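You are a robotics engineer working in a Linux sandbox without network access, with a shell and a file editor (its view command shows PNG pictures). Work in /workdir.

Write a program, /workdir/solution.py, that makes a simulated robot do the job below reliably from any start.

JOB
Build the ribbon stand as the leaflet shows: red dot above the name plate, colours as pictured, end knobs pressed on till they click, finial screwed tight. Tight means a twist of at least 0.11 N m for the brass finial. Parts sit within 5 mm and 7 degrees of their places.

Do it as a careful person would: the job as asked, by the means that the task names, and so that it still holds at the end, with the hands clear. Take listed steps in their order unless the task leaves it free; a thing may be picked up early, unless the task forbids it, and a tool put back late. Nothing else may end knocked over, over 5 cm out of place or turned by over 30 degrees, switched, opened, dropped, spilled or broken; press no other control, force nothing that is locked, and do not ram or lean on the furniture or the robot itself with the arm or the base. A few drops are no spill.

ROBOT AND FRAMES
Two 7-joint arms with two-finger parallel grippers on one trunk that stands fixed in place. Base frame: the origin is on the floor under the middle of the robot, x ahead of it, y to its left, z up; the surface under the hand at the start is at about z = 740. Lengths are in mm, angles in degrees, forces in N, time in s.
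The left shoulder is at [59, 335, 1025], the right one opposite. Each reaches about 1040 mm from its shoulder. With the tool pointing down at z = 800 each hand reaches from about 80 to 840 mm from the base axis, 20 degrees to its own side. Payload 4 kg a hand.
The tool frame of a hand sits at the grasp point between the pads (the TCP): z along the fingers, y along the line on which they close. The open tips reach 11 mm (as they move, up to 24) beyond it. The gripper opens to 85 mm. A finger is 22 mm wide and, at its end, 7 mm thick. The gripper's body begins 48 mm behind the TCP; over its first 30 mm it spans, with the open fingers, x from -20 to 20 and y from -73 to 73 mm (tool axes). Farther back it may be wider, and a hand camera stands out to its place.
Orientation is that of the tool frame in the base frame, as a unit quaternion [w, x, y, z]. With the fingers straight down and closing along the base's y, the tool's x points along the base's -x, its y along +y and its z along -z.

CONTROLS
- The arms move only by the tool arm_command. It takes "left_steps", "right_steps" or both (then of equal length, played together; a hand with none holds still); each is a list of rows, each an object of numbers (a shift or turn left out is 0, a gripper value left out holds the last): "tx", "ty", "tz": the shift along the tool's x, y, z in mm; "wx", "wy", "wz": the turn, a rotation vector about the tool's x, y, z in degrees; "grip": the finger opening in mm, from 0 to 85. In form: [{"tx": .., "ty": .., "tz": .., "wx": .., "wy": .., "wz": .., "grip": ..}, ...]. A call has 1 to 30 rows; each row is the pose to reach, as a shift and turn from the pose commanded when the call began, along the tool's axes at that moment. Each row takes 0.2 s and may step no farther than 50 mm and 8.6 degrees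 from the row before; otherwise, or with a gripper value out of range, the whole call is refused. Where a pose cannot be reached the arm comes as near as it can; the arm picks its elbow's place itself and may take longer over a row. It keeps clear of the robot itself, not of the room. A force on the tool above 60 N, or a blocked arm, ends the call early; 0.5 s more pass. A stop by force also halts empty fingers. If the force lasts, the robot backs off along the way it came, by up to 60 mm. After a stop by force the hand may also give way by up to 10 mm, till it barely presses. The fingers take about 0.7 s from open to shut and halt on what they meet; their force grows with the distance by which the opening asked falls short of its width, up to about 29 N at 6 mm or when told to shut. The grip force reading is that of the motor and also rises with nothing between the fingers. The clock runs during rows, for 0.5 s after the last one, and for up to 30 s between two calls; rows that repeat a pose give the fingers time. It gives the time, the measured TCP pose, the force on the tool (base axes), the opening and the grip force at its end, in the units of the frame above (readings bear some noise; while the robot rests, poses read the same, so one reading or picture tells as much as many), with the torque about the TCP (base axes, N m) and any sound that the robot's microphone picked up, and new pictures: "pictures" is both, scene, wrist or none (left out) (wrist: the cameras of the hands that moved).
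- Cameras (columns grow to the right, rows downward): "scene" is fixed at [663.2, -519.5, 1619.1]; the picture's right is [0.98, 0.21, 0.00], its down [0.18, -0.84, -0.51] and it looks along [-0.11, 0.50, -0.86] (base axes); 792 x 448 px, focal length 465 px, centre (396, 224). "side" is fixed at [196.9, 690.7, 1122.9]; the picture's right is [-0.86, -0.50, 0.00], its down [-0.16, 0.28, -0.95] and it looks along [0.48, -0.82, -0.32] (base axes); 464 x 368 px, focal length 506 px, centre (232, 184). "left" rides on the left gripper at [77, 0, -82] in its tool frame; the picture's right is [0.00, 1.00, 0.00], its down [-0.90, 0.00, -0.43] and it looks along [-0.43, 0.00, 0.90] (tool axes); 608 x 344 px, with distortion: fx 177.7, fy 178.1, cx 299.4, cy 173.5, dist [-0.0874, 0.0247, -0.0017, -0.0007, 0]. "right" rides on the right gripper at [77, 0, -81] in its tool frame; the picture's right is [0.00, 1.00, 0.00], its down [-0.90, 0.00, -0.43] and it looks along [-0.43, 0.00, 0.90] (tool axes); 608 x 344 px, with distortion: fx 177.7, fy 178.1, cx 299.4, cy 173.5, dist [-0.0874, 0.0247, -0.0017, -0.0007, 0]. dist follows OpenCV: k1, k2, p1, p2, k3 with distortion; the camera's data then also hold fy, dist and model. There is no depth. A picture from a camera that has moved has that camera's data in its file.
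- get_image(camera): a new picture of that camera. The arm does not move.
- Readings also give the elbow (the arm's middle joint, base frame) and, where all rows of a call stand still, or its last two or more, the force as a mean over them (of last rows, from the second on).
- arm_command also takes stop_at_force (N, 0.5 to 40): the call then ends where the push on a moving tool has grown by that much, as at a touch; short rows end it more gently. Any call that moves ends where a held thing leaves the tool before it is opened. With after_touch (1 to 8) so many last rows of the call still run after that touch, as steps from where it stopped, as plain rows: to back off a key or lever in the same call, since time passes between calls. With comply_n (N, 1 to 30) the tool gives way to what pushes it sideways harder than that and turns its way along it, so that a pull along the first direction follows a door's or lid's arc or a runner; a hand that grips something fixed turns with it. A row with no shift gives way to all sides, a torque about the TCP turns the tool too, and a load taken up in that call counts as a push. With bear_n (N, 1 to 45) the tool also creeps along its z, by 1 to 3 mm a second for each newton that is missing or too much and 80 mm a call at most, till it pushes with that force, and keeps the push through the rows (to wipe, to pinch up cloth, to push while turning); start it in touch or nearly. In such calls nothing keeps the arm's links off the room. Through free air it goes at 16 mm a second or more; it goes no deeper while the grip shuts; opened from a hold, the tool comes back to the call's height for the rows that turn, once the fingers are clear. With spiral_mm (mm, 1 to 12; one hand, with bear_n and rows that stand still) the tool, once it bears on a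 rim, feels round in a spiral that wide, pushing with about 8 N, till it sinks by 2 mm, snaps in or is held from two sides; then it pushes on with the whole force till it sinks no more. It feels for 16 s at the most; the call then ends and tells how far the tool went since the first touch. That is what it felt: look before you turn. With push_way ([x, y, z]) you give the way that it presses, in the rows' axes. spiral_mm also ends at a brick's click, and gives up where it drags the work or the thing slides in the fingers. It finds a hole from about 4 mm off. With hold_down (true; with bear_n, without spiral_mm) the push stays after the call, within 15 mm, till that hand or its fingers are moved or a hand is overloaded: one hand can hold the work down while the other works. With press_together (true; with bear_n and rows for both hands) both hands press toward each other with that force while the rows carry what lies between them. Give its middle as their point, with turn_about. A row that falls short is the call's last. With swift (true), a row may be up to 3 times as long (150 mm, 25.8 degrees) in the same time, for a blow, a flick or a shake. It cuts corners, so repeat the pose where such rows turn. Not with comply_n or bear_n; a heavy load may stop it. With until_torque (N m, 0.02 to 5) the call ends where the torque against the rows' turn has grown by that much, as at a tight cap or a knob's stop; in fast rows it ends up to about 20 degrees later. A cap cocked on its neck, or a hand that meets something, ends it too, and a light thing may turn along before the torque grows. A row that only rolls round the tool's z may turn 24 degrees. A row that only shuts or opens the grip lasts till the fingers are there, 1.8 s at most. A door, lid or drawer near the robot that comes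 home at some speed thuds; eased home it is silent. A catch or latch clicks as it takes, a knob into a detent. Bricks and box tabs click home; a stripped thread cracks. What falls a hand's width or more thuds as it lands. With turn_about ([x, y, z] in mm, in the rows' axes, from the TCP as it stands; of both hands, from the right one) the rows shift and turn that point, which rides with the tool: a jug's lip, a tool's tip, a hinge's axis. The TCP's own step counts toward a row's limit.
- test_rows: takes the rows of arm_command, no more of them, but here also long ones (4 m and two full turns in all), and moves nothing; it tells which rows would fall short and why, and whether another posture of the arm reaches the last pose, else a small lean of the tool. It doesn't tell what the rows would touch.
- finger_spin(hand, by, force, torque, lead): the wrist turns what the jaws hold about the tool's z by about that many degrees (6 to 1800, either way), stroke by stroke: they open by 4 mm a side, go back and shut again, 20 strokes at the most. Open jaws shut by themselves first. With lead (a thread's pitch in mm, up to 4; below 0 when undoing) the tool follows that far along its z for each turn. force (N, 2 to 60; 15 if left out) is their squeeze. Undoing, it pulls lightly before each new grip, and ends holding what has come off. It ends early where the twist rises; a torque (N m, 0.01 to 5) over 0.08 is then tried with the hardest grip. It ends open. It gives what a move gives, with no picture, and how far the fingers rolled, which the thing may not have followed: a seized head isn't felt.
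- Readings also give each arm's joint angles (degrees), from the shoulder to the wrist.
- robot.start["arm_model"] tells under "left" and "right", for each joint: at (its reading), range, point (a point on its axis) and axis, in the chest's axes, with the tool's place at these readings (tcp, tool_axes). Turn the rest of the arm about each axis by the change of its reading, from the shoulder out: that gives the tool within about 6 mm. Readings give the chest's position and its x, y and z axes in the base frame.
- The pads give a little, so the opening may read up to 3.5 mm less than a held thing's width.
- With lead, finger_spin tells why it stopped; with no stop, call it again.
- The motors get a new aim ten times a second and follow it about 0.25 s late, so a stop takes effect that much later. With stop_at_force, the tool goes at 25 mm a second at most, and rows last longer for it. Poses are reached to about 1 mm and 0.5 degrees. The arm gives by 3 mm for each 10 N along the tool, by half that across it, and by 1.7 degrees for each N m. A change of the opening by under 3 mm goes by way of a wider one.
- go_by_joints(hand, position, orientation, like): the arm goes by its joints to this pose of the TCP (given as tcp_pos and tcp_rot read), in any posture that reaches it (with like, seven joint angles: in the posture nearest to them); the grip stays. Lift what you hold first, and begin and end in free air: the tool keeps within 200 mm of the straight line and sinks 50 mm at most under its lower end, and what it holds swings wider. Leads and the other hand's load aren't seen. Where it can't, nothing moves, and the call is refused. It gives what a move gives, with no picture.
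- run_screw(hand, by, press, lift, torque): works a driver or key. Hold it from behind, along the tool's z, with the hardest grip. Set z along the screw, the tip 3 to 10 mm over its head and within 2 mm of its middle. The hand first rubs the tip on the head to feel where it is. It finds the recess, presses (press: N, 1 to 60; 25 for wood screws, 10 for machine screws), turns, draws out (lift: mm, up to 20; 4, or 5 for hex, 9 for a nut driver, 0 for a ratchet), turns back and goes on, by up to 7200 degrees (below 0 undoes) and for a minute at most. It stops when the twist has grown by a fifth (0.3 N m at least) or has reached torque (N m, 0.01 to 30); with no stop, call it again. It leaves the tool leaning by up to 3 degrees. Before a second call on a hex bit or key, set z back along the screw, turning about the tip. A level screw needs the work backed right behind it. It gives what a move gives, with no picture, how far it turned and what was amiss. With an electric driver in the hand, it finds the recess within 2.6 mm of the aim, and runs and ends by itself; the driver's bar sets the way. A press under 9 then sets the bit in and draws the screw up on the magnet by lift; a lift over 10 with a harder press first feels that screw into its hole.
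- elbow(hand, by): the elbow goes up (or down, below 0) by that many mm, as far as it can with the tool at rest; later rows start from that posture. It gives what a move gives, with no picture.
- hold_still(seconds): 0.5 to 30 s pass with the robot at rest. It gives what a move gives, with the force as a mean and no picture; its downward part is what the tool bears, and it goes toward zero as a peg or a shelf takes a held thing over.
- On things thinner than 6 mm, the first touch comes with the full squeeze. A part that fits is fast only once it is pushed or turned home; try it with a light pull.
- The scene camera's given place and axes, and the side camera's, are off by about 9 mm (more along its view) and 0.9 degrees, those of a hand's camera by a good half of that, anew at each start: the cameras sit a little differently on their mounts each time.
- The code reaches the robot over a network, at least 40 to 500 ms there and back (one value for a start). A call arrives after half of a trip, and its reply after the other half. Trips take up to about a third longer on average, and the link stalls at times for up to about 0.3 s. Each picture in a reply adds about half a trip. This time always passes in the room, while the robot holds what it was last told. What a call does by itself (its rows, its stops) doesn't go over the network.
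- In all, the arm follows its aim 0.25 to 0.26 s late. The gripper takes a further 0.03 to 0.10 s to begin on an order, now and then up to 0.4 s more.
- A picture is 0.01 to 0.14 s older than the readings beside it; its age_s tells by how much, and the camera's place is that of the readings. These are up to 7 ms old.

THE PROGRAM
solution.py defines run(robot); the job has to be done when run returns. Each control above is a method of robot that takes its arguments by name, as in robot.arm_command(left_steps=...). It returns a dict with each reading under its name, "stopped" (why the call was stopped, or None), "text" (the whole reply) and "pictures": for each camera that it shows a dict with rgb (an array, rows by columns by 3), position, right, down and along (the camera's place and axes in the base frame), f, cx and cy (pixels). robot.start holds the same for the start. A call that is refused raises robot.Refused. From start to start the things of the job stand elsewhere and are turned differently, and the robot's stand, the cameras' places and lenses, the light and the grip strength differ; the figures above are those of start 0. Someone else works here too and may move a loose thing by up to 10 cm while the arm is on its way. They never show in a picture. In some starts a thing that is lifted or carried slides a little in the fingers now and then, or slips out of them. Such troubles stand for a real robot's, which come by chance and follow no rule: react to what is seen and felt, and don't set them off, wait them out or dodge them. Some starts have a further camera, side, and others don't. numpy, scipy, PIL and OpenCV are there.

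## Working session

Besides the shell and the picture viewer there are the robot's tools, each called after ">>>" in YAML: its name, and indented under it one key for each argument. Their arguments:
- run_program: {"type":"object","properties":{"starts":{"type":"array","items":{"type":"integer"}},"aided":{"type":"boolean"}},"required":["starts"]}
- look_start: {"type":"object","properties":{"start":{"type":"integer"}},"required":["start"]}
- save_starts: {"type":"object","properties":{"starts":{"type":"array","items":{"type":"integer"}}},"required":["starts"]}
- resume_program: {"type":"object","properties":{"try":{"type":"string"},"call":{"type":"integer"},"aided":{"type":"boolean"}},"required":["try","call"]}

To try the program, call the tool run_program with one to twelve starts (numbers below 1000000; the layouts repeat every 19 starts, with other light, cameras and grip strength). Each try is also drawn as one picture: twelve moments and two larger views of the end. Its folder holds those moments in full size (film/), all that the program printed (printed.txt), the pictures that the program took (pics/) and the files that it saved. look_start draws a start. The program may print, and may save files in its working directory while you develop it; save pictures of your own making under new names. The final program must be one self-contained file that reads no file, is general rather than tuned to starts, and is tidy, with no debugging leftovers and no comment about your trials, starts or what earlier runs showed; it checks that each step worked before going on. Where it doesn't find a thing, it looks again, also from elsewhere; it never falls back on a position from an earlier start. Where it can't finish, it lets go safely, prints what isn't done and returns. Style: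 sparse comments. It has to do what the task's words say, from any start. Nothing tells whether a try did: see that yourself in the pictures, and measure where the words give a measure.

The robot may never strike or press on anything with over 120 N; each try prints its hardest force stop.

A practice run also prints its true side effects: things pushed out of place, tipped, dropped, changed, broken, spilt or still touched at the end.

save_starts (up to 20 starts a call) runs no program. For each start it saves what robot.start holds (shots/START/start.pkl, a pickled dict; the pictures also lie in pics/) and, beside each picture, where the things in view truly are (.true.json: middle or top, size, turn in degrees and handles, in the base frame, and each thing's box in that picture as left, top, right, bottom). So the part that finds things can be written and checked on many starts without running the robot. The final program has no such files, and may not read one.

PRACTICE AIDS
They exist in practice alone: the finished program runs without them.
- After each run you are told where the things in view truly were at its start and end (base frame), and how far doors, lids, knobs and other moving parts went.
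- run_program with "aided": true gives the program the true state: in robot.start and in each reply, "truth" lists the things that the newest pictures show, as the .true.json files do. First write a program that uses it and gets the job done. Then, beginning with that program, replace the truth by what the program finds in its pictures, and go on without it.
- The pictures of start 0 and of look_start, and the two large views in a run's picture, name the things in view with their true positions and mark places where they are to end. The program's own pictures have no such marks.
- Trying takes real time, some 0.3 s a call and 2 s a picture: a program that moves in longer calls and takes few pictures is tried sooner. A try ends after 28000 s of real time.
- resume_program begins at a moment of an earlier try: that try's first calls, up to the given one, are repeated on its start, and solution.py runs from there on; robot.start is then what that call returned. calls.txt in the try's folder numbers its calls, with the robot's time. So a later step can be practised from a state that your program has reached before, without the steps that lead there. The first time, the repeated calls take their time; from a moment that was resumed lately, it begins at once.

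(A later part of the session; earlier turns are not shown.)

```bash
cd /workdir && cat src/e_arm.py src/f_plan.py
```

```text
# ---------------------------------------------------------------- the arms

SHOULDER_JOINT, UPPER_ARM, FOREARM, WRIST = vec(60, 330, 1025), 420.8, 314.3, vec(0, 0, -309.4)
JOINT_MIDDLE, JOINT_SPAN = vec(0, 52, 0, 77, 0, 62, 0), vec(160, 48, 160, 62, 160, 49, 162)
ELBOW_OUT = 12.0
HEAVY_REACH = 560.0
CAMERA = vec(77, 0, -82)
PARK = (390, 470, 1110, 90, 0)
STRIDE = vec(1, 1, 1, 4, 5, 2)


def about_z_y(first, second):
    return turn(first * Z) @ turn(second * Y)


def bearing(v):
    return heading(v), np.degrees(np.arctan2(np.hypot(v[0], v[1]), v[2]))


def paced(poses, mm, degrees, eased=True):
    """Poses along a path, at most so far apart."""
    spans = [max(1e-6, *np.divide(a.apart(b), (mm, degrees))) for a, b in zip(poses, poses[1:])]
    marks = np.cumsum([0] + spans)
    counts = np.arange(1, np.ceil(marks[-1]) + (3 if eased else 1))
    speeds = np.minimum(np.minimum(counts, counts[::-1]), 3 if eased else 1)
    places = np.interp(np.cumsum(speeds) / speeds.sum() * marks[-1], marks, np.arange(len(poses)))
    legs = np.minimum(places.astype(int), len(spans) - 1)
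    return [poses[k].toward(poses[k + 1], place - k) for k, place in zip(legs, places)]


class Hand:
    def __init__(self, robot, readings, name):
        self.robot, self.readings, self.name = robot, readings, name
        self.side = 1 if name == "left" else -1
        self.mirror = np.diag([1.0, self.side, 1.0])
        self.mount, self.other = Mount(), None
        self.aim, self.load, self.hold, self.width = self.pose, None, None, 0.0
        self.sounds = ""

    @property
    def pose(self):
        w, x, y, z = self.readings[f"{self.name}_tcp_rot"]
        return Pose(self.readings[f"{self.name}_tcp_pos"], Rotation.from_quat([x, y, z, w]).as_matrix())

    @property
    def opening(self):
        return min(float(self.readings[f"{self.name}_grip_width"]), 85.0)

    @property
    def force(self):
        return vec(*self.readings[f"{self.name}_contact_force"])

    def station(self, x, y, z, yaw, tilt):
        return Pose((x, self.side * y, z), leaning(self.side * yaw, tilt))

    def elbow(self, wrist):
        """Where the elbow is kept for a place of the wrist: high and a little outward."""
        reach = self.mirror @ wrist - SHOULDER_JOINT
        length, way = norm(reach), unit(reach)
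        along = min((UPPER_ARM ** 2 - FOREARM ** 2 + length ** 2) / (2 * length), UPPER_ARM)
        up = unit(across(Z, way))
        aside = np.sqrt(UPPER_ARM ** 2 - along ** 2) * (cos(ELBOW_OUT) * up + sin(ELBOW_OUT) * cross(up, way))
        return self.mirror @ (SHOULDER_JOINT + along * way + aside)

    def forearm(self, wrist):
        """The first four joint angles and the forearm's axes, as of a left arm."""
        elbow = self.elbow(wrist)
        q1, q2 = bearing(self.mirror @ elbow - SHOULDER_JOINT)
        axes = about_z_y(q1, q2)
        q3, q4 = bearing(self.mirror @ (wrist - elbow) @ axes)
        return (-q1, q2, q3, q4), axes @ about_z_y(q3, q4)

    def joints(self, pose):
        angles, axes = self.forearm(pose.out(WRIST))
        rest = axes.T @ self.mirror @ pose.R @ self.mirror
        return vec(*angles, *bearing(rest[:, 2]), -heading(rest[2]))

    def stance(self, pose):
        """The wrist's place and its three joint angles."""
        return np.r_[pose.out(WRIST), self.joints(pose)[4:]]

    def pose_of(self, stance):
        R = self.forearm(stance[:3])[1] @ about_z_y(*stance[3:5]) @ turn((stance[5] + 180) * Z)
        return Pose(stance[:3], self.mirror @ R @ self.mirror) @ Pose(-WRIST)

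    def strain(self, pose):
        """0 with all joints in the middle of their ranges, 1 with one of them near its end."""
        return np.max(np.abs(self.joints(pose) - JOINT_MIDDLE) / JOINT_SPAN)

    def lever(self, pose):
        """How far out from the shoulder the weight of the hand and a heavy load hangs."""
        return norm((self.mirror @ pose.out(0.6 * WRIST) - SHOULDER_JOINT)[:2])

    def balls(self, pose=None, opening=None):
        pose = pose or self.pose
        local = hand_balls(round(opening or self.opening))
        forearm = np.linspace(pose.out(WRIST), self.elbow(pose.out(WRIST)), 5)[1:]
        return np.vstack([np.c_[pose.out(local[:, :3]), local[:, 3]], np.c_[forearm, np.full(4, 55.0)]])

    def call(self, control, **arguments):
        try:
            reply = getattr(self.robot, control)(**arguments)
        except self.robot.Refused as refusal:
            raise Trouble(f"the {self.name} arm cannot do that: {refusal}") from None
        self.readings.update(reply)
        self.sounds += " ".join(row for row in reply["text"].splitlines() if "heard" in row)
        return reply

    def act(self, aim, control, **arguments):
        """Makes a move that should end at the aim; tells why it stopped, if it did."""
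        stopped = self.call(control, **arguments)["stopped"]
        astray = stopped or max(aim.apart(self.pose)) > 2
        self.aim = self.pose if astray else aim.toward(self.pose, 0.5)
        self.check_load()
        return stopped

    def check_load(self):
        if self.load:
            self.load.pose = self.pose @ self.hold
            if self.opening < 0.4 * self.width:
                load, self.load = self.load, None
                raise Dropped(load, "slipped out of the fingers")

    def tool_for(self, goal, like):
        """The tool pose nearest to like that brings the held part to the goal."""
        if not self.load.shape.round:
            return goal @ self.hold.inverse()
        R = swing(like.R @ self.hold.axis, goal.axis) @ like.R
        return Pose(goal.p - R @ self.hold.p, R)

    def follow(self, poses, **options):
        for first in range(0, len(poses), 30):
            batch = poses[first:first + 30]
            steps = [self.aim.inverse() @ pose for pose in batch]
            rows = [dict(zip(("tx", "ty", "tz", "wx", "wy", "wz"), map(float, [*step.p, *turn_of(step.R)])))
                    for step in steps]
            stopped = self.act(batch[-1], "arm_command", **{f"{self.name}_steps": rows}, **options)
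            if stopped:
                return stopped
        return None

    def move(self, *poses, mm=40):
        stopped = self.follow(paced([self.aim, *poses], mm, 7))
        if stopped or max(self.pose.apart(poses[-1])) > 10:
            raise Trouble(f"the {self.name} hand did not get through ({stopped or 'out of reach'})")

    def shift(self, by, mm=15):
        self.move(self.aim.shifted(by), mm=mm)

    def feel(self, pose, force, mm, **options):
        """Goes on slowly till it meets with that force; tells whether it did."""
        mm = max(mm, norm(pose.p - self.aim.p) / 29)
        return bool(self.follow(paced([self.aim, pose], mm, 2, False), stop_at_force=force, **options))

    def slide(self, by, force):
        """Feels its way straight on, giving way to the sides."""
        return self.feel(self.aim.shifted(by), force, 1.5, comply_n=1)

    def wiggle(self, way):
        """Circles while it bears lightly along the way, then gives way to what pushes from the side."""
        aside = 2.3 * swing(Z, way)[:, 0]
        poses = [self.aim.shifted(turn(phase * way) @ aside) for phase in range(0, 1080, 45)]
        self.follow(poses + 4 * [self.aim], bear_n=3, push_way=(way @ self.aim.R).tolist())
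        self.shift(np.clip(0.35 * across(self.force, way), -2, 2) - way)

    def grip(self, opening):
        self.act(self.aim, "arm_command", **{f"{self.name}_steps": [{"grip": float(opening)}, {}]})

    def let_go(self, opening):
        self.load = None
        self.grip(min(opening, 85))

    def spin(self, by, **options):
        return self.act(self.aim, "finger_spin", hand=self.name, by=by, force=20, lead=1 if by > 0 else -1, **options)

    def go_by_joints(self, pose):
        x, y, z, w = map(float, Rotation.from_matrix(pose.R).as_quat())
        self.act(pose, "go_by_joints", hand=self.name, position=pose.p.tolist(), orientation=[w, x, y, z],
                 like=self.joints(pose).tolist())

    def raise_elbow(self):
        off = self.elbow(self.pose.out(WRIST)) - self.readings[f"{self.name}_elbow"]
        if norm(off) > 80 and off[2] > 10:
            self.act(self.aim, "elbow", hand=self.name, by=float(off[2]))

    def look(self):
        picture = self.call("get_image", camera=self.name)["pictures"][self.name]
        body = Thing(Shape("wrist", [Cone(-370, -70, 48), Box((30, 97), (-45, 45), (-168, -80))], radius=380),
                     self.other.pose)
        blinds = [gripper(hand.pose, hand.opening) for hand in (self, self.other)] + [body]
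        return View(picture, self.mount, blinds, self.pose)


# ---------------------------------------------------------------- planning

class Grip:
    """The pads on either side of a part's axis, tilted from it, with their tips no lower on the part than low."""

    def __init__(self, width, low, tilt, depth=10.4, sides=None):
        self.width, self.opening, self.sides = width, min(width + 24, 85), sides
        height = low + 11 * abs(sin(tilt)) + depth * cos(tilt)
        self.tool = Pose(height * Z, leaning(0, tilt)) @ Pose((depth - tip_reach(width)) * Z)

    def tools(self, pose):
        return [pose @ Pose(R=turn(side * Z)) @ self.tool for side in self.sides or range(0, 360, 15)]


HOVER = 65.0
FLAT = (-45, -60, -75, -90, 75, 60)
GRIPS = {
    FOOT: [Grip(width, 15.5, tilt, sides=sides) for tilt in (0, 20, -20, 40, -40)
           for width, sides in ((43, (0, 180)), (55, (90, 270)))],
    POST: [Grip(width, 160 - abs(tilt) / 2, tilt, 10.4 if abs(tilt) < 45 else 5, sides)
           for tilt in (0, 20, -20, 35, -35, -50, -65, 65) for width, sides in ((28, (0, 180)), (40, (90, 270)))],
    FINIAL: [Grip(29, 7, tilt) for tilt in (0, 15, 30, -30, 45)] + [Grip(29, 9, tilt, 6) for tilt in FLAT],
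    ARM: [Grip(15, 36, tilt) for tilt in (30, 40, 20, 50, -30, 60, -45, -60)]
    + [Grip(15, 39, tilt, (5.8 - 11 * cos(tilt)) / abs(sin(tilt))) for tilt in FLAT],
    SPOOL: [Grip(56, 3, tilt) for tilt in (30, 40, 20, 50, -30, 0, -15, *FLAT)],
    KNOB: [Grip(28, 2, tilt) for tilt in (30, 40, 20, 50, -30, 0, -15)] + [Grip(28, 1, tilt, 6) for tilt in FLAT]
    + [Grip(28, 7, tilt, 5) for tilt in (-135, -150, 180)],
}


class Move:
    """One hand's way to take a part from where it is to a goal."""

    def __init__(self, hand, grip, part, start, pick, put, goal):
        self.hand, self.grip, self.part, self.start = hand, grip, part, start
        self.pick, self.put, self.goal = pick, put, goal


def squared(hold, shape):
    """The pose in the tool frame into which the pads push a part."""
    if shape.round:
        R = swing(hold.axis, across(hold.axis, Y))
    else:
        side = hold.R[:, np.abs(hold.R[1]).argmax()]
        R = swing(side * np.sign(side[1]), Y)
    hold = hold.turned(R, np.zeros(3))
    return hold.shifted(-hold.p[1] * Y)


class Planner:
    def __init__(self, scene, hands):
        self.scene, self.hands, self.dice = scene, hands, np.random.default_rng(0)

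    def cost(self, hand, poses, opening, ignoring=()):
        """Low where a hand takes these poses with ease and with room to spare, infinite where it cannot."""
        strain = 0
        for pose in poses:
            strain = max(strain, hand.strain(pose))
            if strain > 1:
                return np.inf
        balls = np.vstack([hand.balls(pose, opening) for pose in poses])
        if (balls[:, 2] - balls[:, 3]).min() < TABLE + 1:
            return np.inf
        bay = np.minimum(balls[:, :3] - hand.other.station(*PARK).p - 80 * Z, (np.inf, np.inf, 0))
        gap = min(self.scene.clearance(balls, ignoring).min(), (norm(bay) - balls[:, 3]).min() - 115)
        return np.inf if gap < 1.5 else strain ** 4 + 3 * max(1 - gap / 25, 0) ** 2

    def visit_costs(self, hand, grip, part, pose, way, hosts=()):
        """The cost of each tool pose of a grip, reached against the way out."""
        costs = []
        for tool in grip.tools(pose):
            cost = self.cost(hand, [tool.shifted(d * way) for d in (0, 25, HOVER)], grip.opening, (part, *hosts))
            if way[2] < 0.5:
                cost += 2 + 4 * tool.axis[2]
            if part.shape is FOOT:
                cost += max(hand.lever(tool) - HEAVY_REACH, 0) / 6
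            costs.append(cost)
        return np.array(costs)

    def carry(self, part, start, goal, way=Z, hosts=()):
        """The best move of a part from a start to a goal that is left along the way, or None."""
        starts = [start]
        if part.shape is SPOOL and abs(start.axis[2]) < 0.9 and start is not goal:
            starts.append(start.turned(turn(180 * start.R[:, 0]), part.at(start).middle))
        best, least = None, np.inf
        for rank, grip in enumerate(GRIPS[part.shape]):
            for hand, pose in itertools.product(self.hands, starts):
                puts = self.visit_costs(hand, grip, part, goal, way, hosts)
                if puts.min() == np.inf:
                    continue
                picks = puts if start is goal else self.visit_costs(hand, grip, part, pose, Z)
                i, j = [(picks + puts).argmin()] * 2 if grip.sides else (picks.argmin(), puts.argmin())
                if picks[i] + puts[j] + 0.5 * rank < least:
                    least = picks[i] + puts[j] + 0.5 * rank
                    best = Move(hand, grip, part, pose, grip.tools(pose)[i], grip.tools(goal)[j], goal)
            if least < 3.5 + 0.7 * rank:
                break
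        return best

    def put_tool(self, hand, goal):
        """The best tool pose in which to set the held part down at a goal, or None."""
        tools = [goal @ Pose(R=turn(roll * Z)) @ hand.hold.inverse()
                 for roll in (range(0, 360, 15) if hand.load.shape.round else [0])]
        costs = [self.cost(hand, [tool.shifted(2 * Z), tool.shifted(HOVER * Z)], min(hand.width + 24, 85), [hand.load])
                 for tool in tools]
        return tools[np.argmin(costs)] if min(costs) < np.inf else None

    def free_spots(self, part, near):
        """Places on the table with room for a part, well apart, the handiest first."""
        spots = self.scene.table.spots(20, 70)
        gaps = self.scene.clearance(np.c_[spots + 8 * Z, np.full(len(spots), part.shape.radius)], [part])
        rating = norm(spots[:, :2] - near[:2]) - 3 * gaps
        chosen = []
        for k in np.argsort(rating):
            if gaps[k] > 20 and all(norm(spots[k] - spot) > 55 for spot in chosen):
                chosen.append(spots[k])
                if len(chosen) == 6:
                    break
        return [spot * (1, 1, 0) for spot in chosen]

    def stopovers(self, part, near):
        """Poses in which to set a part down: upright for choice, else lying."""
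        spots = self.free_spots(part, near)
        poses = [Pose(spot, turn(yaw * Z)) @ part.shape.rests[0] for spot in spots
                 for yaw in ([0] if part.shape.round else range(0, 360, 90))]
        if part.shape.round:
            poses += [Pose(spot, turn(yaw * Z)) @ part.shape.rests[1] for spot in spots[:2] for yaw in (115, -115)]
        return [pose for pose in poses if self.scene.clearance(part.at(pose).balls, [part]).min() > 10]

    def relay(self, part, goal, hosts):
        """A move to a place on the table from which the part can go to its goal, or at least nearer to it."""
        fallback = None
        for pose in self.stopovers(part, vec(450, 0, 0) + 100 * goal.axis):
            move = self.carry(part, part.pose, pose)
            if move and self.carry(part, pose, goal, goal.axis, hosts):
                return move
            fallback = fallback or move
        return fallback

    def site(self):
        """Where the foot should stand so that each hand has one side of the post before it."""
        foot = self.scene.one(FOOT)
        options = [(-60, foot.pose)] + [(0, Pose(foot.pose.p + shift, turn((yaw + more) * Z)))
                                        for shift in grid(*[np.arange(-120, 121, 20)] * 2, [0])
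                                        for yaw in [np.copysign(90, heading(foot.pose.R[:, 0]))] for more in (0, -12, 12)]
        rated = []
        for rating, pose in options:
            balls, skew = foot.at(pose).balls, abs(wrap(heading(pose.R[:, 0]) - 90, 180))
            gap = self.scene.clearance(balls, [foot]).min()
            covers = any(foot.at(pose).distance(other.pose.p + Z) < 0 for other in self.scene.besides(foot))
            if gap > 10 and skew < 16 and not covers and self.scene.table.inside(balls[:, :3]).min() > 30:
                off = norm(np.maximum(np.abs(pose.p[:2] - (540, 20)) - 50, 0))
                rated.append((rating + 0.3 * norm(pose.p - foot.pose.p) + off + 2 * skew - 2 * min(gap, 40), pose))
        return [pose for _, pose in sorted(rated, key=lambda option: option[0])[:8]]

    def vantage(self, hand, target, ways, busy=None):
        """A pose from which a hand's camera sees the target from one of these offsets, or None."""
        busy = hand.other.balls() if busy is None else busy
        best, least = None, np.inf
        for rank, way in enumerate(ways):
            for sight in ((-0.2, 0, 1), (-0.25, 0.65, 0.9), (-0.25, -0.65, 0.9)):
                facing = swing(unit(vec(*sight)), -unit(way))
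                for roll in range(0, 360, 20):
                    R = turn(roll * unit(way)) @ facing
                    pose = Pose(target + way - R @ CAMERA, R)
                    cost = self.cost(hand, [pose], 85) + 1 + R[2, 2] + 0.2 * rank if R[2, 2] < -0.4 else np.inf
                    if cost < least and self.gaps(hand, pose, busy, 85).min() > 28:
                        best, least = pose, cost
            if least < 0.7 + 0.3 * rank:
                break
        return best

    def gaps(self, hand, pose, busy, opening=None):
        """The room round each ball of a hand and its load."""
        balls = hand.balls(pose, opening)
        if hand.load:
            balls = np.vstack([balls, hand.load.at(pose @ hand.hold).balls])
        apart = (norm(balls[:, None, :3] - busy[:, :3]) - busy[:, 3]).min(1) - 15
        return np.minimum(self.scene.clearance(balls, [hand.load]), np.minimum(apart, balls[:, 2] - TABLE) - balls[:, 3])

    def route(self, hand, goal, room):
        """A short path to the goal that keeps so far from everything and well above the table, or None."""
        busy = hand.other.balls()
        ends = [(pose, self.gaps(hand, pose, busy) - 3) for pose in (hand.aim, goal)]

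        def clear(stance):
            pose = hand.pose_of(stance)
            floor = min(TABLE + 160, *(end.p[2] - 10 + max(norm((pose.p - end.p)[:2]) - 100, 0) for end, _ in ends))
            needed = np.min([gaps + 0.08 * norm(pose.p - end.p) for end, gaps in ends], 0)
            return pose.p[2] > floor and hand.strain(pose) < 1.08 \
                and np.all(self.gaps(hand, pose, busy) > np.minimum(needed, room))

        nodes = [hand.stance(end.shifted(up * Z - back * across(end.axis, Z)))
                 for up in (0, 50, 110, 180) for back in (0, 50, 100) for end, _ in ends]
        nodes += [nodes[0] + self.dice.random(6) * (nodes[1] - nodes[0])
                  + self.dice.normal((-30, 0, 130, 0, 0, 0), 80 / STRIDE) for _ in range(100)]
        nodes = np.array(nodes[:2] + list(filter(clear, nodes[2:])))
        lengths = norm((nodes[:, None] - nodes) * STRIDE) + 40

        @functools.lru_cache(None)
        def leg(i, j):
            stances = np.linspace(nodes[i], nodes[j], int(lengths[i, j] / 20))[1:]
            return all(map(clear, [*stances[3::4], *stances])) and list(map(hand.pose_of, stances))

        for _ in range(600):
            onward, at, path = csgraph.dijkstra(lengths, indices=1, return_predecessors=True)[1], 0, []
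            if onward[0] < 0:
                break
            while at != 1 and leg(at, onward[at]):
                path, at = path + leg(at, onward[at]), onward[at]
            if at == 1:
                return path
            lengths[at, onward[at]] = lengths[onward[at], at] = 0
        return None
```

```bash
cd /workdir && cat src/g_handle.py
```

```text
# ---------------------------------------------------------------- looking about and handling

class Handler:
    SURVEY = ((480, 420, 1060, 90, 20), (500, 180, 1050, 180, 25), (500, 20, 1050, 255, -10),
              (480, 130, 1050, 10, 10), (480, 200, 1050, 90, 50))

    def __init__(self, robot):
        readings = dict(robot.start)
        self.hands = [Hand(robot, readings, name) for name in ("left", "right")]
        self.hands[0].other, self.hands[1].other = self.hands[::-1]
        self.scene = Scene()
        self.planner = Planner(self.scene, self.hands)

    def travel(self, hand, goal):
        if max(hand.pose.apart(goal)) < 4:
            return
        hand.raise_elbow()
        path = self.planner.route(hand, goal, 30) or self.planner.route(hand, goal, 12)
        if not path:
            raise Trouble(f"the {hand.name} hand has no clear way")
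        hand.move(*path, mm=25 if hand.load else 40)

    def park(self, hand):
        self.travel(hand, hand.station(*PARK))

    def look(self, hand):
        view = hand.look()
        self.scene.balance(view)
        return view

    def look_from(self, hand, pose):
        self.travel(hand, pose)
        if hand.opening < 80:
            hand.grip(85)
        return self.look(hand)

    def survey(self, stations, shift):
        views = []
        for hand in self.hands:
            self.park(hand.other)
            views += [self.look_from(hand, hand.station(*station).shifted(shift)) for station in stations]
        return views

    def close_views(self, target, sides, up):
        """Looks at a place from these sides, from about so many degrees above it."""
        hand = self.hands[bool(target[1] < 0)]
        self.park(hand.other)
        views = []
        for side in sides:
            ways = [distance * turn((side + aside) * Z) @ vec(cos(up + higher), 0, sin(up + higher))
                    for higher, distance in ((0, 200), (15, 240), (25, 380)) for aside in (0, 25, -25)]
            pose = self.planner.vantage(hand, target, ways)
            if pose:
                views.append(self.look_from(hand, pose))
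        return views

    def begin(self):
        for hand in self.hands:
            hand.shift(max(PARK[2] - hand.pose.p[2], 0) * Z, 40)
        for hand in sorted(self.hands, key=lambda hand: -abs(hand.pose.p[1])):
            hand.go_by_joints(hand.station(*PARK))
        for shift in ((0, 0, 0), (40, 0, 10), (-40, 0, 10)):
            self.scene.things = []
            try:
                return self.scene.take_stock(self.survey(self.SURVEY, shift))
            except Trouble as trouble:
                print(f"Looking again: {trouble}.")
        raise Trouble("the kit was not all found")

    def refind(self, thing, views):
        """Searches the table for a thing that is no longer where it was; tells whether it is found."""
        scene, shape = self.scene, thing.shape
        riders = scene.riders(thing)
        others = scene.besides(*riders)
        search = Search(views, [other for other in others if other.shape not in (FOOT, HOLDER)], *scene.table.bounds)
        for found in scene.find(search, shape, shape.rests, others, 2, 0.25 if shape.round else 0.38):
            if shape.round:
                close = self.close_views(found.middle, (100, 180, 260), 50)
                found = found if found.host else settle(found, shape.rests, close + views, others)
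                if agreement(found, close or views, others) < 0.38:
                    continue
            if shape is HOLDER:
                found.pose.R = turn(wrap(heading((thing.pose.R.T @ found.pose.R)[:, 0]), 90) * Z) @ thing.pose.R
            thing.host, moved = found.host, found.pose @ thing.pose.inverse()
            for rider in riders:
                rider.pose = moved @ rider.pose
            return True
        return False

    def review(self, suspect):
        """Looks the table over and brings the scene up to date."""
        scene, views = self.scene, []
        shift = self.planner.dice.uniform((-40, -30, 20), (40, 30, 30))
        for stations in (self.SURVEY[1::3], self.SURVEY[:1] + self.SURVEY[2:4]):
            views += self.survey(stations, shift)
            strays = [thing for thing in scene.loose() if not scene.confirm(thing, resting(thing), views, (3, 2, 1.5))
                      or (thing is suspect and thing.shape.round)]
            for thing in strays:
                if thing.shape.round and (thing is suspect or scene.gone(thing, views)):
                    scene.lose(thing)
            strays = [thing for thing in strays if not thing.shape.round and not self.refind(thing, views)]
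            mixed_up = sum(thing.shape is SPOOL for thing in scene.missing) > 1
            for thing in list(scene.missing):
                if self.refind(thing, views):
                    scene.missing.remove(thing)
                    scene.things.append(thing)
            if mixed_up:
                scene.name_colours(views)
            if not strays and not scene.missing:
                return

    def check_hold(self, hand, views):
        """Sees how the part sits in the fingers, where it may have slid; tells whether it is seen."""
        x, y, z = hand.pose.R.T
        part, others = hand.load, self.scene.besides(hand.load)
        fit([([part], freedoms((x, z), (y,), 0.3, 0.4))], views, others, (2, 1.5))
        for slides in ([(0, 0, 0)], grid((-7, 0, 7), (0, 8), (-15, 0, 15))):
            trials = [part.at(part.pose.turned(turn(by * y), hand.pose.p).shifted(aside * x + out * z))
                      for aside, out, by in slides]
            for trial in trials:
                fit([([trial], freedoms((x, z), (y,), 3, 4))], views, others, (9, 6, 4, 3, 2, 1.5))
            best = max(trials, key=lambda trial: merit(trial, views, others))
            if agreement(best, views, others) > agreement(part, views, others) + 0.06:
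                part.pose = best.pose
            if agreement(part, views, others) > 0.33:
                hand.hold = hand.pose.inverse() @ part.pose
                return True
        part.pose = hand.pose @ hand.hold
        return False

    def grasp(self, hand, part, grip, tool, way):
        """Goes in against the way and shuts the fingers on the part."""
        hand.move(tool.shifted(45 * way), mm=15)
        if not hand.feel(tool, 6 if way[2] > 0.5 else 4, 4.5):
            hand.grip(0)
            if -4.5 < hand.opening - grip.width < 3:
                hand.load, hand.width, part.host = part, hand.opening, None
                hand.hold = squared(hand.pose.inverse() @ part.pose, part.shape)
                return
            hand.grip(grip.opening)
        hand.move(tool.shifted(HOVER * way), mm=15)
        raise Lost(part, "was not between the fingers")

    def pick_up(self, move):
        hand, part, scene = move.hand, move.part, self.scene
        self.park(hand.other)
        hand.grip(move.grip.opening)
        self.travel(hand, move.pick.shifted(HOVER * Z))
        part.pose, body = move.start, part.host or part
        for _ in range(4):
            before, views = part.middle, [self.look(hand)]
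            if not scene.confirm(body, resting(body), views):
                raise Lost(body, "is not where it was")
            if norm(part.middle - before) < 2.5:
                break
        for other in scene.loose():
            if norm(other.middle - part.middle) < 200 and scene.gone(other, views):
                raise Lost(other, "is not where it was")
        self.grasp(hand, part, move.grip, part.pose @ move.start.inverse() @ move.pick, Z)
        tool = hand.aim
        if hand.follow(paced([tool, tool.shifted(HOVER * Z)], 8, 7)):
            hand.feel(tool, 10, 4.5)
            hand.let_go(move.grip.opening)
            hand.shift(HOVER * Z)
            raise Lost(part, "could not be lifted")

    def set_down(self, hand, goal, like):
        """Puts the held part down; tells whether the place was free."""
        part = hand.load
        self.travel(hand, hand.tool_for(goal, like).shifted(HOVER * Z))
        self.check_hold(hand, [self.look(hand)])
        tool = hand.tool_for(goal, like)
        hand.move(tool.shifted(45 * Z), mm=10)
        if not hand.feel(tool.shifted(6 * Z), 8, 4.5):
            hand.feel(tool.shifted(-10 * Z), 4, 1.2)
        if part.pose.p[2] - goal.p[2] > 9:
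            hand.shift(50 * Z)
            return False
        hand.let_go(hand.width + 24)
        part.pose = goal
        hand.shift(HOVER * Z)
        if not self.scene.confirm(part, resting(part), [self.look(hand)]):
            raise Lost(part, "did not stay where it was put")
        return True

    def shift_part(self, move):
        self.pick_up(move)
        if not self.set_down(move.hand, move.goal, move.put):
            raise Trouble(f"something is in the way of the {move.part}")

    def put_aside(self, hand):
        """Sets the held part down in a free place or, failing that, on what is below it."""
        part = hand.load
        self.park(hand.other)
        tried = []
        for goal in self.planner.stopovers(part, part.middle):
            if len(tried) < 3 and all(norm(goal.p - place) > 50 for place in tried):
                tool = self.planner.put_tool(hand, goal)
                if tool and self.set_down(hand, goal, tool):
                    return
                tried += [goal.p] * bool(tool)
        hand.feel(hand.aim.shifted((TABLE - hand.aim.p[2]) * Z), 4, 4.5)
        hand.let_go(hand.width + 24)
        hand.shift(HOVER * Z)
        raise Lost(part, "had to be put down where it was")
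```

```bash
cd /workdir && cat src/h_job.py
```

```text
# ---------------------------------------------------------------- the job

class Slot:
    """A part's seat on its host; the part slides in by lead, and stays by itself within safe of the seat."""

    def __init__(self, name, shape, host, seat, lead=0.0, safe=0.0, colour=None):
        self.name, self.shape, self.host, self.seat = name, shape, host, seat
        self.lead, self.safe, self.colour = lead, safe, colour
        self.part, self.fast, self.done = None, False, False

    @property
    def pose(self):
        """The seat on the host as that was last seen."""
        return self.host.part.pose @ self.seat

    @property
    def place(self):
        """The seat as the leaflet has it."""
        return self.host.place @ self.seat if self.host else self.part.pose

    @property
    def thread(self):
        return THREAD if self.shape is FINIAL and not self.fast else 0.0

    @property
    def at_rest(self):
        if self.shape is ARM:
            return self.pose @ Pose().turned(turn(PLAY * self.seat.axis[0] * Y), TENON / 2 * Z)
        return self.pose @ Pose(self.thread * Z)

    @property
    def rock(self):
        """How far the post, loose in its socket, gives way to a push here."""
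        return sin(PLAY) * (self.place.p[2] - TABLE - PLATE) * norm(self.place.axis[:2])

    def in_line(self, out):
        """The part's pose on its way in, so far out from the seat; it allows for half of the post's rocking."""
        place = self.place
        R = turn(PLAY / 2 * cross(place.axis, Z)) @ place.R
        mouth = self.pose.out(self.lead * Z) + 0.6 * (self.shape is ARM) * Z
        return Pose(mouth + (out - self.lead) * R[:, 2], R)

    def out(self, part):
        return (part.pose.p - self.place.p) @ self.place.axis


class Builder(Handler):
    def __init__(self, robot):
        super().__init__(robot)
        self.foot = Slot("foot", FOOT, None, None)
        self.post = Slot("post", POST, self.foot, Pose(PLATE * Z), SOCKET - PLATE, 15)
        self.finial = Slot("finial", FINIAL, self.post, Pose(POST_TOP * Z), POST.length - POST_TOP, 8)
        arms, spools, knobs = [], [], []
        for colour, side, height in PEGS:
            hole = Pose((side * (20 - TENON), 0, height), turn(side * 90 * Y))
            arms.append(Slot(f"arm for the {colour} spool", ARM, self.post, hole, TENON, 20))
            spools.append(Slot(f"{colour} spool", SPOOL, arms[-1], Pose(35 * Z), ARM.length - 35, 15, colour))
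            knobs.append(Slot(f"knob for the {colour} spool", KNOB, arms[-1], Pose(SHOULDER * Z),
                              ARM.length - SHOULDER, 6))
        self.slots = [self.foot, self.post, self.finial, *arms[::-1], *spools, *knobs]

    # ---- watching the stand

    def front(self):
        """The level direction from the stand's broad side toward the robot."""
        side = self.foot.part.pose.R[:, 1]
        return -np.sign(side[0]) * side

    def watch(self, hand, slot, tool):
        """Brings the free hand's camera to where it sees the slot from the side; gives the hands that see it."""
        ways = [distance * (cos(up) * turn(hand.side * aside * Z) @ self.front() + sin(up) * Z)
                for up, aside, distance in ((25, 0, 210), (25, 18, 210), (38, 0, 220), (38, 18, 220), (38, 10, 270),
                                            (50, 15, 250), (38, 35, 250), (55, 35, 290))]
        pose = self.planner.vantage(hand.other, slot.in_line(slot.lead + 10).p, ways,
                                    np.vstack([hand.balls(), hand.balls(tool, 85)]))
        if not pose:
            return [hand]
        if hand.other.opening < 80:
            hand.other.grip(85)
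        self.travel(hand.other, pose)
        return [hand, hand.other]

    def side_views(self, target):
        return self.close_views(target, heading(self.front()) + vec(-25, 25), 25)

    def check_stand(self, views):
        for slot in self.slots[1:]:
            if slot.part:
                slot.part.pose = slot.at_rest
        if not self.scene.confirm(self.foot.part, freedoms((X, Y), (Z,), 2, 0.5), views):
            raise Lost(self.foot.part, "is not where it was")

    def check_seat(self, slot, views, outs=(0,)):
        """Fits a part with its riders within its play, from these places along its way in; tells whether it shows."""
        things = self.scene.riders(slot.part)
        others = self.scene.besides(*things)
        x, y, z = slot.part.pose.R.T
        play = np.hstack([freedoms((x, y), (x, y), 0.5, 1, 25 * z), freedoms((z,), (), 2)])
        rated = []
        for out in outs:
            trials = [thing.at(thing.pose.shifted(out * z)) for thing in things]
            fit([(trials, play)], views, others, (4, 3, 2, 1.5))
            hits, count = np.sum([evidence(trial, views, others + trials) for trial in trials], 0)
            if hits > 0.28 * max(count, 20):
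                rated.append((hits - 0.3 * count, trials))
        if rated:
            for thing, trial in zip(things, max(rated, key=lambda rating: rating[0])[1]):
                thing.pose = trial.pose
        return bool(rated)

    def check_host(self, slot, views):
        """Makes sure that what a part goes onto is all there."""
        self.check_stand(views)
        if slot.host.shape is ARM and not self.check_seat(slot.host, views):
            slot.host.done = False
        for other in self.slots[1:self.slots.index(slot)]:
            if other is self.post or (other.shape is SPOOL and other.host is slot.host):
                other.done = not self.scene.gone(other.part, views)
            if not other.done:
                raise Trouble(f"the {other.name} is not seen in its place")

    def vacate(self, slot):
        for other in self.slots:
            if other.host is slot:
                self.vacate(other)
        slot.part, slot.fast, slot.done = None, False, False

    def sits(self, slot, views, slack):
        """Whether a part is seen in its seat, and is fast there if it has to be."""
        part = slot.part
        for again in (False, True):
            views = self.side_views(part.middle) if again else views
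            self.check_stand(views)
            if self.check_seat(slot, views, np.arange(-5 * (slot.shape is SPOOL), slot.safe + 1, 5)):
                return abs(slot.out(part)) < slack and (slot.fast or slot.shape not in (FINIAL, KNOB))
        self.scene.lose(part)
        self.vacate(slot)
        raise Lost(part, "did not stay on")

    def inspect(self):
        """Looks the finished stand over; tells whether all is well."""
        views = self.side_views(self.post.pose.out(DOT * Z))
        for slot in self.slots:
            if slot.shape in (FINIAL, SPOOL, KNOB):
                self.check_stand(views)
                slot.done = self.check_seat(slot, views, (-5, 0, 5)) and abs(slot.out(slot.part)) < 3.5
        return all(slot.done for slot in self.slots)

    # ---- the steps

    def place_foot(self):
        foot = self.scene.one(FOOT)
        for pose in self.planner.site():
            if pose is foot.pose:
                break
            move = self.planner.carry(foot, foot.pose, pose)
            if move:
                self.shift_part(move)
                break
        self.foot.part = foot

    def fetch(self, slot):
        """Picks up a part for a slot, by way of the table if one hand cannot do it in one go."""
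        used = [other.part for other in self.slots]
        hosts = [slot.host.part] if slot.host.shape is ARM else []
        parts = [part for part in self.scene.all(slot.shape) if part not in used and part.colour == slot.colour]
        if not parts:
            raise Trouble("no such part is to be seen")
        shoulder = SHOULDER_JOINT * (1, np.sign(slot.pose.axis[1]), 1)
        parts.sort(key=lambda part: norm(part.middle - shoulder) - norm(part.middle - shoulder * (1, -1, 1)) / 2)
        for _ in range(3):
            moves = (self.planner.carry(part, part.pose, slot.place, slot.place.axis, hosts) for part in parts)
            move = next(filter(None, moves), None)
            if move:
                self.pick_up(move)
                return move
            move = next(filter(None, (self.planner.relay(part, slot.place, hosts) for part in parts)), None)
            if not move:
                break
            self.shift_part(move)
        raise Trouble("no hand can bring it")

    def push_home(self, hand, slot):
        """Slides the held part in, gently, since the stand tips; tells whether it would now stay by itself."""
        way = slot.in_line(0).axis
        end = 0 if slot.shape is SPOOL else slot.thread - slot.rock
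        hand.sounds = ""
        for attempt, force in enumerate((4, 4, 5)):
            if attempt:
                hand.wiggle(-way)
            hand.slide((end - slot.out(hand.load) - (0.5 if slot.shape is SPOOL else 8)) * way, force)
            slot.fast = slot.fast or (slot.shape is KNOB and ("snap" in hand.sounds or "click" in hand.sounds))
            if slot.fast or (slot.shape is not KNOB and slot.out(hand.load) - end < 2.5):
                return True
        return slot.out(hand.load) - end < slot.safe

    def release(self, move, slot):
        move.hand.let_go(move.grip.opening)
        slot.part, move.part.host, move.part.pose = move.part, slot.host.part, slot.at_rest
        move.hand.shift(HOVER * slot.place.axis, 10)

    def offer(self, hand, slot, like):
        """Tries to slide the held part in; tells whether it has to be let go there."""
        try:
            hand.move(*[hand.tool_for(slot.in_line(slot.lead + gap), like) for gap in (18, 5)], mm=8)
            return self.push_home(hand, slot) \
                or hand.slide((slot.lead + 15 - slot.out(hand.load)) * slot.place.axis, 3)
        except Dropped:
            return True

    def mount(self, slot):
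        """Brings a part to its slot and leaves it there; gives views of it."""
        move = self.fetch(slot)
        hand = move.hand
        off_axis = across(move.put.out(CAMERA) - slot.place.p, slot.place.axis)
        peek = -unit(off_axis) * 35 * (norm(off_axis) < 50)
        waiting = hand.tool_for(slot.in_line(slot.lead + 25), move.put).shifted(peek)
        self.travel(hand, waiting)
        eyes = self.watch(hand, slot, move.put)
        for _ in range(3):
            views = [self.look(eye) for eye in eyes]
            hand.check_load()
            self.check_host(slot, views)
            if not self.check_hold(hand, views):
                raise Trouble("it is not seen in the fingers")
            if self.offer(hand, slot, move.put):
                self.release(move, slot)
                return [self.look(eye) for eye in eyes]
            hand.move(waiting, mm=10)
        raise Trouble("it does not go on")

    def press_again(self, slot):
        part, way = slot.part, slot.place.axis
        move = self.planner.carry(part, part.pose, part.pose, way, [slot.host.part] if slot.host.shape is ARM else [])
        if not move:
            raise Trouble("no hand can get at it")
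        hand = move.hand
        self.park(hand.other)
        self.travel(hand, move.put.shifted(HOVER * way))
        hand.grip(move.grip.opening)
        self.grasp(hand, part, move.grip, move.put, way)
        with contextlib.suppress(Trouble):
            if slot.shape is ARM:
                hand.move(hand.tool_for(slot.in_line(slot.out(part)), hand.aim))
            self.push_home(hand, slot)
        self.release(move, slot)

    def screw_finial(self):
        finial, grip = self.finial.part, GRIPS[FINIAL][0]
        seat = self.finial.in_line(self.finial.out(finial))
        options = [(cost + np.dot(hand.pose.apart(tool), (1 / 300, 1 / 200)), hand, tool) for hand in self.hands
                   for cost, tool in zip(self.planner.visit_costs(hand, grip, finial, seat, Z), grip.tools(seat))]
        _, hand, tool = min(options, key=lambda option: option[0])
        self.park(hand.other)
        self.travel(hand, tool.shifted(HOVER * Z))
        hand.grip(grip.opening)
        stopped = None
        if not hand.feel(tool, 6, 4.5):
            if self.finial.fast:
                self.finial.fast = False
                hand.spin(-180)
            stopped = next(filter(None, (hand.spin(720, torque=0.2) for _ in range(5))), None)
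        self.finial.fast = "rose to the torque" in (stopped or "")
        hand.grip(grip.opening)
        hand.shift(HOVER * Z, 10)

    def do(self, slot):
        if slot is self.foot:
            return self.place_foot()
        views = self.side_views(slot.part.middle) if slot.part else self.mount(slot)
        slacks = [4, 3.2, 2.5]
        while not self.sits(slot, views, slacks.pop()):
            if not slacks:
                raise Trouble("it does not go home")
            if slot is self.finial:
                self.screw_finial()
            else:
                self.press_again(slot)
            views = self.side_views(slot.part.middle)

    def next_slot(self):
        return next((slot for slot in self.slots if not slot.done), None)

    def build(self):
        self.begin()
        tries, trouble = collections.Counter(), None
        while max(tries.values(), default=0) < 8:
            slot = self.next_slot()
            tries[slot] += 1
            try:
                if trouble:
                    self.recover(trouble)
                    trouble = None
                if slot:
                    self.do(slot)
                    slot.done = True
                elif self.inspect():
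                    return
            except Trouble as new:
                trouble = new
                print(f"At the {slot.name if slot else 'last look'}: {trouble}.")

    def recover(self, trouble):
        if isinstance(trouble, Dropped):
            self.scene.lose(trouble.thing)
        for hand in self.hands:
            if hand.load:
                self.put_aside(hand)
        self.review(trouble.thing)

    def leave(self):
        for hand in sorted(self.hands, key=lambda hand: not hand.load):
            for _ in range(3):
                try:
                    if hand.load:
                        self.put_aside(hand)
                    self.park(hand)
                    break
                except Trouble as trouble:
                    print(f"While leaving: {trouble}.")


def run(robot):
    builder = Builder(robot)
    try:
        builder.build()
    except Exception as error:
        print(f"Stopped: {error}.")
    builder.leave()
    undone = [slot.name for slot in builder.slots if not slot.done]
    print(f"Not done: {', '.join(undone)}." if undone else "The ribbon stand is built.")
```

```bash
cd /workdir && cat build.sh devwrap.py off.py lg.sh ed.py r.sh; ls runs | tail -20
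```

```text
cd /workdir
cat src/*.py > solution.py
[ "$1" = dev ] && cat devwrap.py >> solution.py
python3 -c "import solution" && wc -l solution.py


# ================================================================ development only
import pickle, traceback, time, inspect
_run = run
_SH = {'iron foot': 'foot', 'wooden post': 'post', 'spool arm': 'arm', 'ribbon spool': 'spool', 'end knob': 'knob', 'finial': 'finial', 'arm holder': 'holder', 'leaflet': 'leaflet'}
np.set_printoptions(precision=1, suppress=True, linewidth=250)


class _Spy:
    def __init__(s, robot):
        s.r, s.start, s.Refused = robot, robot.start, robot.Refused
        s.n, s.calls, s.looks, s.truth, s.f = 0, [], [], robot.start.get('truth') or [], open('dev.txt', 'w')
        s.clock, s.b, s.known = 0, None, {}

    def say(s, *a):
        print('%4d %6.1f' % (s.n, s.clock), *a, file=s.f, flush=True)

    def true(s, thing):
        L = [t for t in s.truth if any(k in t['name'] and v == thing.shape.name for k, v in _SH.items())]
        if not L: return ''
        t = min(L, key=lambda t: norm(vec(*t['centre']) - thing.middle))
        return 'ERR %s yaw %s/%.1f tilt %s/%.1f' % (thing.middle - t['centre'], t['yaw'], heading(thing.pose.R[:, 0]), t['tilt'], angle(thing.pose.axis, Z))

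    def __getattr__(s, name):
        def call(**k):
            s.n += 1
            try: rep = getattr(s.r, name)(**k)
            except s.r.Refused as e:
                s.say('REFUSED', name, e); raise
            s.truth = rep.get('truth') or s.truth
            s.clock = rep.get('clock', s.clock)
            slim = {a: b for a, b in rep.items() if a != 'pictures'}
            slim['pictures'] = {c: {a: b for a, b in p.items() if a != 'rgb'} for c, p in (rep.get('pictures') or {}).items()}
            s.calls.append((name, k, slim))
            h = k.get('hand') or k.get('camera') or ('left' if 'left_steps' in k else 'right')
            who = '<'.join([f.function for f in inspect.stack(0)[1:] if f.function not in ('call', 'act', 'follow', 'w', '<listcomp>')][:3])
            ex = [x for x in rep['text'].split('\n') if not x.startswith(('left_', 'right_', 'clock', 'chest')) and 'allow a turn' not in x and not x.startswith('stopped')]
            if name == 'get_image': s.say('  pic', h, who, '#%d' % len(s.looks))
            else:
                H = s.b.hands[h == 'right']; extra = ''
                w, x, y, z = rep[h + '_tcp_rot']; P = Pose(rep[h + '_tcp_pos'], Rotation.from_quat([x, y, z, w]).as_matrix())
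                if name == 'arm_command':
                    r = k[h + '_steps'][-1]
                    aim = H.aim @ Pose([r.get(a, 0) for a in ('tx', 'ty', 'tz')], turn([r.get(a, 0) for a in ('wx', 'wy', 'wz')]))
                    extra = 'n%d off %s %.1f' % (len(k[h + '_steps']), P.p - aim.p, aim.apart(P)[1])
                s.say('  ', h[0], who, P.p, extra, 'el %.0f' % norm(H.elbow(P.out(WRIST)) - rep[h + '_elbow']), 'F', vec(*rep[h + '_contact_force']), 'w', rep[h + '_grip_width'], (rep['stopped'] or '').replace('the force on the tool changed by as much as was asked', 'FSTOP').replace('stopped in ', '').split('; the commanded')[0], ex or '')
                if H.load and name == 'arm_command' and 'move' in who: s.say('     load', s.true(H.load.at(P @ H.hold)))
            return rep
        return call


def run(robot):
    spy = _Spy(robot)

    def hook(cls, name, before=None, after=None):
        old = getattr(cls, name)
        def w(self, *a, **k):
            memo = before(self, *a, **k) if before else None
            r = old(self, *a, **k)
            if after: after(self, r, memo, *a, **k)
            return r
        setattr(cls, name, w)

    def snap(b, r, memo, hand):
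        T = b.scene.things
        spy.looks.append(dict(n=spy.n, call=len(spy.calls) - 1, hand=hand.name, truth=spy.truth,
                              readings={a: v for a, v in hand.readings.items() if a not in ('pictures', 'truth', 'arm_model', 'text')},
                              things=[(t.shape.name, t.pose.p, t.pose.R, t.colour) for t in T],
                              table=(b.scene.table.pose.p, b.scene.table.half, heading(b.scene.table.pose.R[:, 0])),
                              hosts=[T.index(t.host) if t.host else None for t in T], fast=[s.fast for s in b.slots], missing=[(t.shape.name, t.pose.p, t.pose.R, t.colour) for t in b.scene.missing], slots=[T.index(s.part) if s.part else None for s in b.slots],
                              hands=[(T.index(h.load) if h.load else None, h.mount.pose.p, h.mount.pose.R, h.mount.lever) for h in b.hands]))
    hook(Builder, '__init__', after=lambda b, *a: setattr(spy, 'b', b))
    hook(Builder, 'look', after=snap)
    hook(Builder, 'do', lambda b, slot: spy.say('=====', slot.name))
    hook(Builder, 'pick_up', lambda b, m: spy.say('PICK', m.part, m.hand.name, 'grip', GRIPS[m.part.shape].index(m.grip), m.part.pose.p))
    hook(Scene, 'confirm', lambda S, t, *a, **k: t.pose,
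         lambda S, r, old, t, free, views, *a, **k: (not r or len(views) < 4) and spy.say('confirm', t, r, 'agree %.2f/%d' % (agreement(t, views, S.things), evidence(t, views, S.things)[1]), 'moved %.1f %.1f' % old.apart(t.pose), spy.true(t)))
    hook(Builder, 'check_seat', after=lambda b, r, m, slot, views, *a: spy.say('seat', slot.name, r, 'agree %.2f/%d' % (agreement(slot.part, views, b.scene.things), evidence(slot.part, views, b.scene.things)[1]), 'out %.1f' % slot.out(slot.part), spy.true(slot.part)))
    hook(Builder, 'refind', after=lambda b, r, m, t, views: spy.say('REFIND', t, r, t.middle, t.pose.axis, spy.true(t)))
    hook(Builder, 'press_again', lambda b, slot: spy.say('AGAIN', slot.name))
    hook(Builder, 'check_hold', lambda b, hand, views: hand.load.pose,
         lambda b, r, old, hand, views: spy.say('hold', hand.load, 'agree %.2f/%d' % (agreement(hand.load, views, b.scene.things), evidence(hand.load, views, b.scene.things)[1]), 'moved %.1f %.1f' % old.apart(hand.load.pose), spy.true(hand.load)))
    old_build = Builder.build
    def build(b):
        try: old_build(b)
        except Exception:
            traceback.print_exc(); spy.say('CRASH', traceback.format_exc()); raise
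    Builder.build = build
    old_init = Trouble.__init__
    def init(self, *a):
        old_init(self, *a); spy.say('TROUBLE', *a)
    Trouble.__init__ = init
    try:
        _run(spy)
    except Exception:
        traceback.print_exc(); spy.say(traceback.format_exc())
    finally:
        print('calls %d clock %.0f cpu %.0f' % (spy.n, spy.clock, time.process_time()))
        pickle.dump((spy.calls, spy.looks), open('log.pkl', 'wb'))
from dev import *
BY={s.name:s for s in(FOOT,POST,HOLDER,LEAFLET,ARM,SPOOL,KNOB,FINIAL)}
class Dummy:
    class Refused(Exception): pass
class Run:
    def __init__(s,d):
        s.d=d=d if '/' in d else '/workdir/runs/'+d; s.calls,s.looks=pickle.load(open(d+'/log.pkl','rb'))
        s.files=[f for f in sorted(glob.glob(d+'/pics/*.png'),key=lambda f:int(f.split('/')[-1].split('_')[0])) if '/000_' not in f]
        s.who={};slot=None
        for l in open(d+'/dev.txt'):
            if '=====' in l: slot=l.split('=====')[1].strip()
            if '  pic ' in l: s.who[int(l.split('#')[1])]=(l.split()[4].split('<')[-1],slot)
    def builder(s,i):
        L=s.looks[i]; r=Dummy(); r.start=L['readings']; b=Builder(r)
        b.scene.things=T=[Thing(BY[n],Pose(p,R),c) for n,p,R,c in L['things']]
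        p,half,yaw=L['table']; b.scene.table=Table(p[:2],2*half,yaw)
        for sl,k in zip(b.slots,L['slots']): sl.part=None if k is None else T[k]; sl.done=k is not None
        if 'hosts' in L:
            for t,k in zip(T,L['hosts']): t.host=None if k is None else T[k]
            for sl,f in zip(b.slots,L['fast']): sl.fast=f
            b.scene.missing=[Thing(BY[n],Pose(p,R),c) for n,p,R,c in L['missing']]
        else:
            for sl in b.slots[1:]:
                if sl.part: sl.part.host=sl.host.part; sl.fast=True
            for t in T:
                if t.shape is ARM and b.scene.one(HOLDER).distance(t.pose.p)<0: t.host=b.scene.one(HOLDER)
        for h,(k,p,R,lever) in zip(b.hands,L['hands']):
            h.mount.pose=Pose(p,R); h.mount.lever=lever
            if k is not None: h.load=T[k]; h.hold=h.pose.inverse()@h.load.pose; h.width=h.opening
        return b
    def view(s,b,i):
        L=s.looks[i]; h=b.hands[L['hand']=='right']; pic=dict(s.calls[L['call']][2]['pictures'][h.name]); pic['rgb']=cv2.imread(s.files[i])[:,:,::-1]
        h.readings.update(L['readings']); h.robot.get_image=lambda camera:{'pictures':{camera:pic},'text':''}
        v=b.look(h); v.raw=pic['rgb']; return v
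    def at(s,n): return [i for i,L in enumerate(s.looks) if L['n']>=n][0]
    def true(s,i,thing):
        nm={'arm':'spool arm','spool':'ribbon spool'}.get(thing.shape.name,thing.shape.name)
        L=[t for t in s.looks[i]['truth']+s.looks[i-1]['truth'] if nm in t['name']]
        return min(L,key=lambda t:norm(thing.middle-t['centre'])) if L else None
def runs(pat): return [d for p in pat.split(',') for d in sorted(glob.glob('/workdir/runs/%s_*'%p))]
# usage: lg.sh run pattern from to
awk -v a=${3:-0} -v b=${4:-9999} '$1>=a && $1<=b' runs/$1/dev.txt | grep -E "$2" | sed -E 's/ \((left|right) hand\)//; s/  +/ /g; s/\[ /[/g' | cut -d' ' -f2,4- | cut -c1-${W:-170}
def sub(f,a,b):
    f='/workdir/'+f; s=open(f).read(); assert s.count(a)==1,(f,a,s.count(a)); open(f,'w').write(s.replace(a,b))
def between(f,a,b,new):
    f='/workdir/'+f; s=open(f).read(); i=s.index(a); j=s.index(b,i); open(f,'w').write(s[:i]+new+s[j:])
export OMP_NUM_THREADS=1; (python3 $1 0 > o0 2>&1 & sleep 1; python3 $1 1 > o1 2>&1; wait); cat o0 o1
011_start14
011_start16
011_start3
011_start4
011_start5
011_start6
011_start7
011_start8
012_start0
012_start14
012_start17
012_start4
012_start6
012_start7
013_start14
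013_start18
013_start2
013_start5
013_start6
013_start8
```

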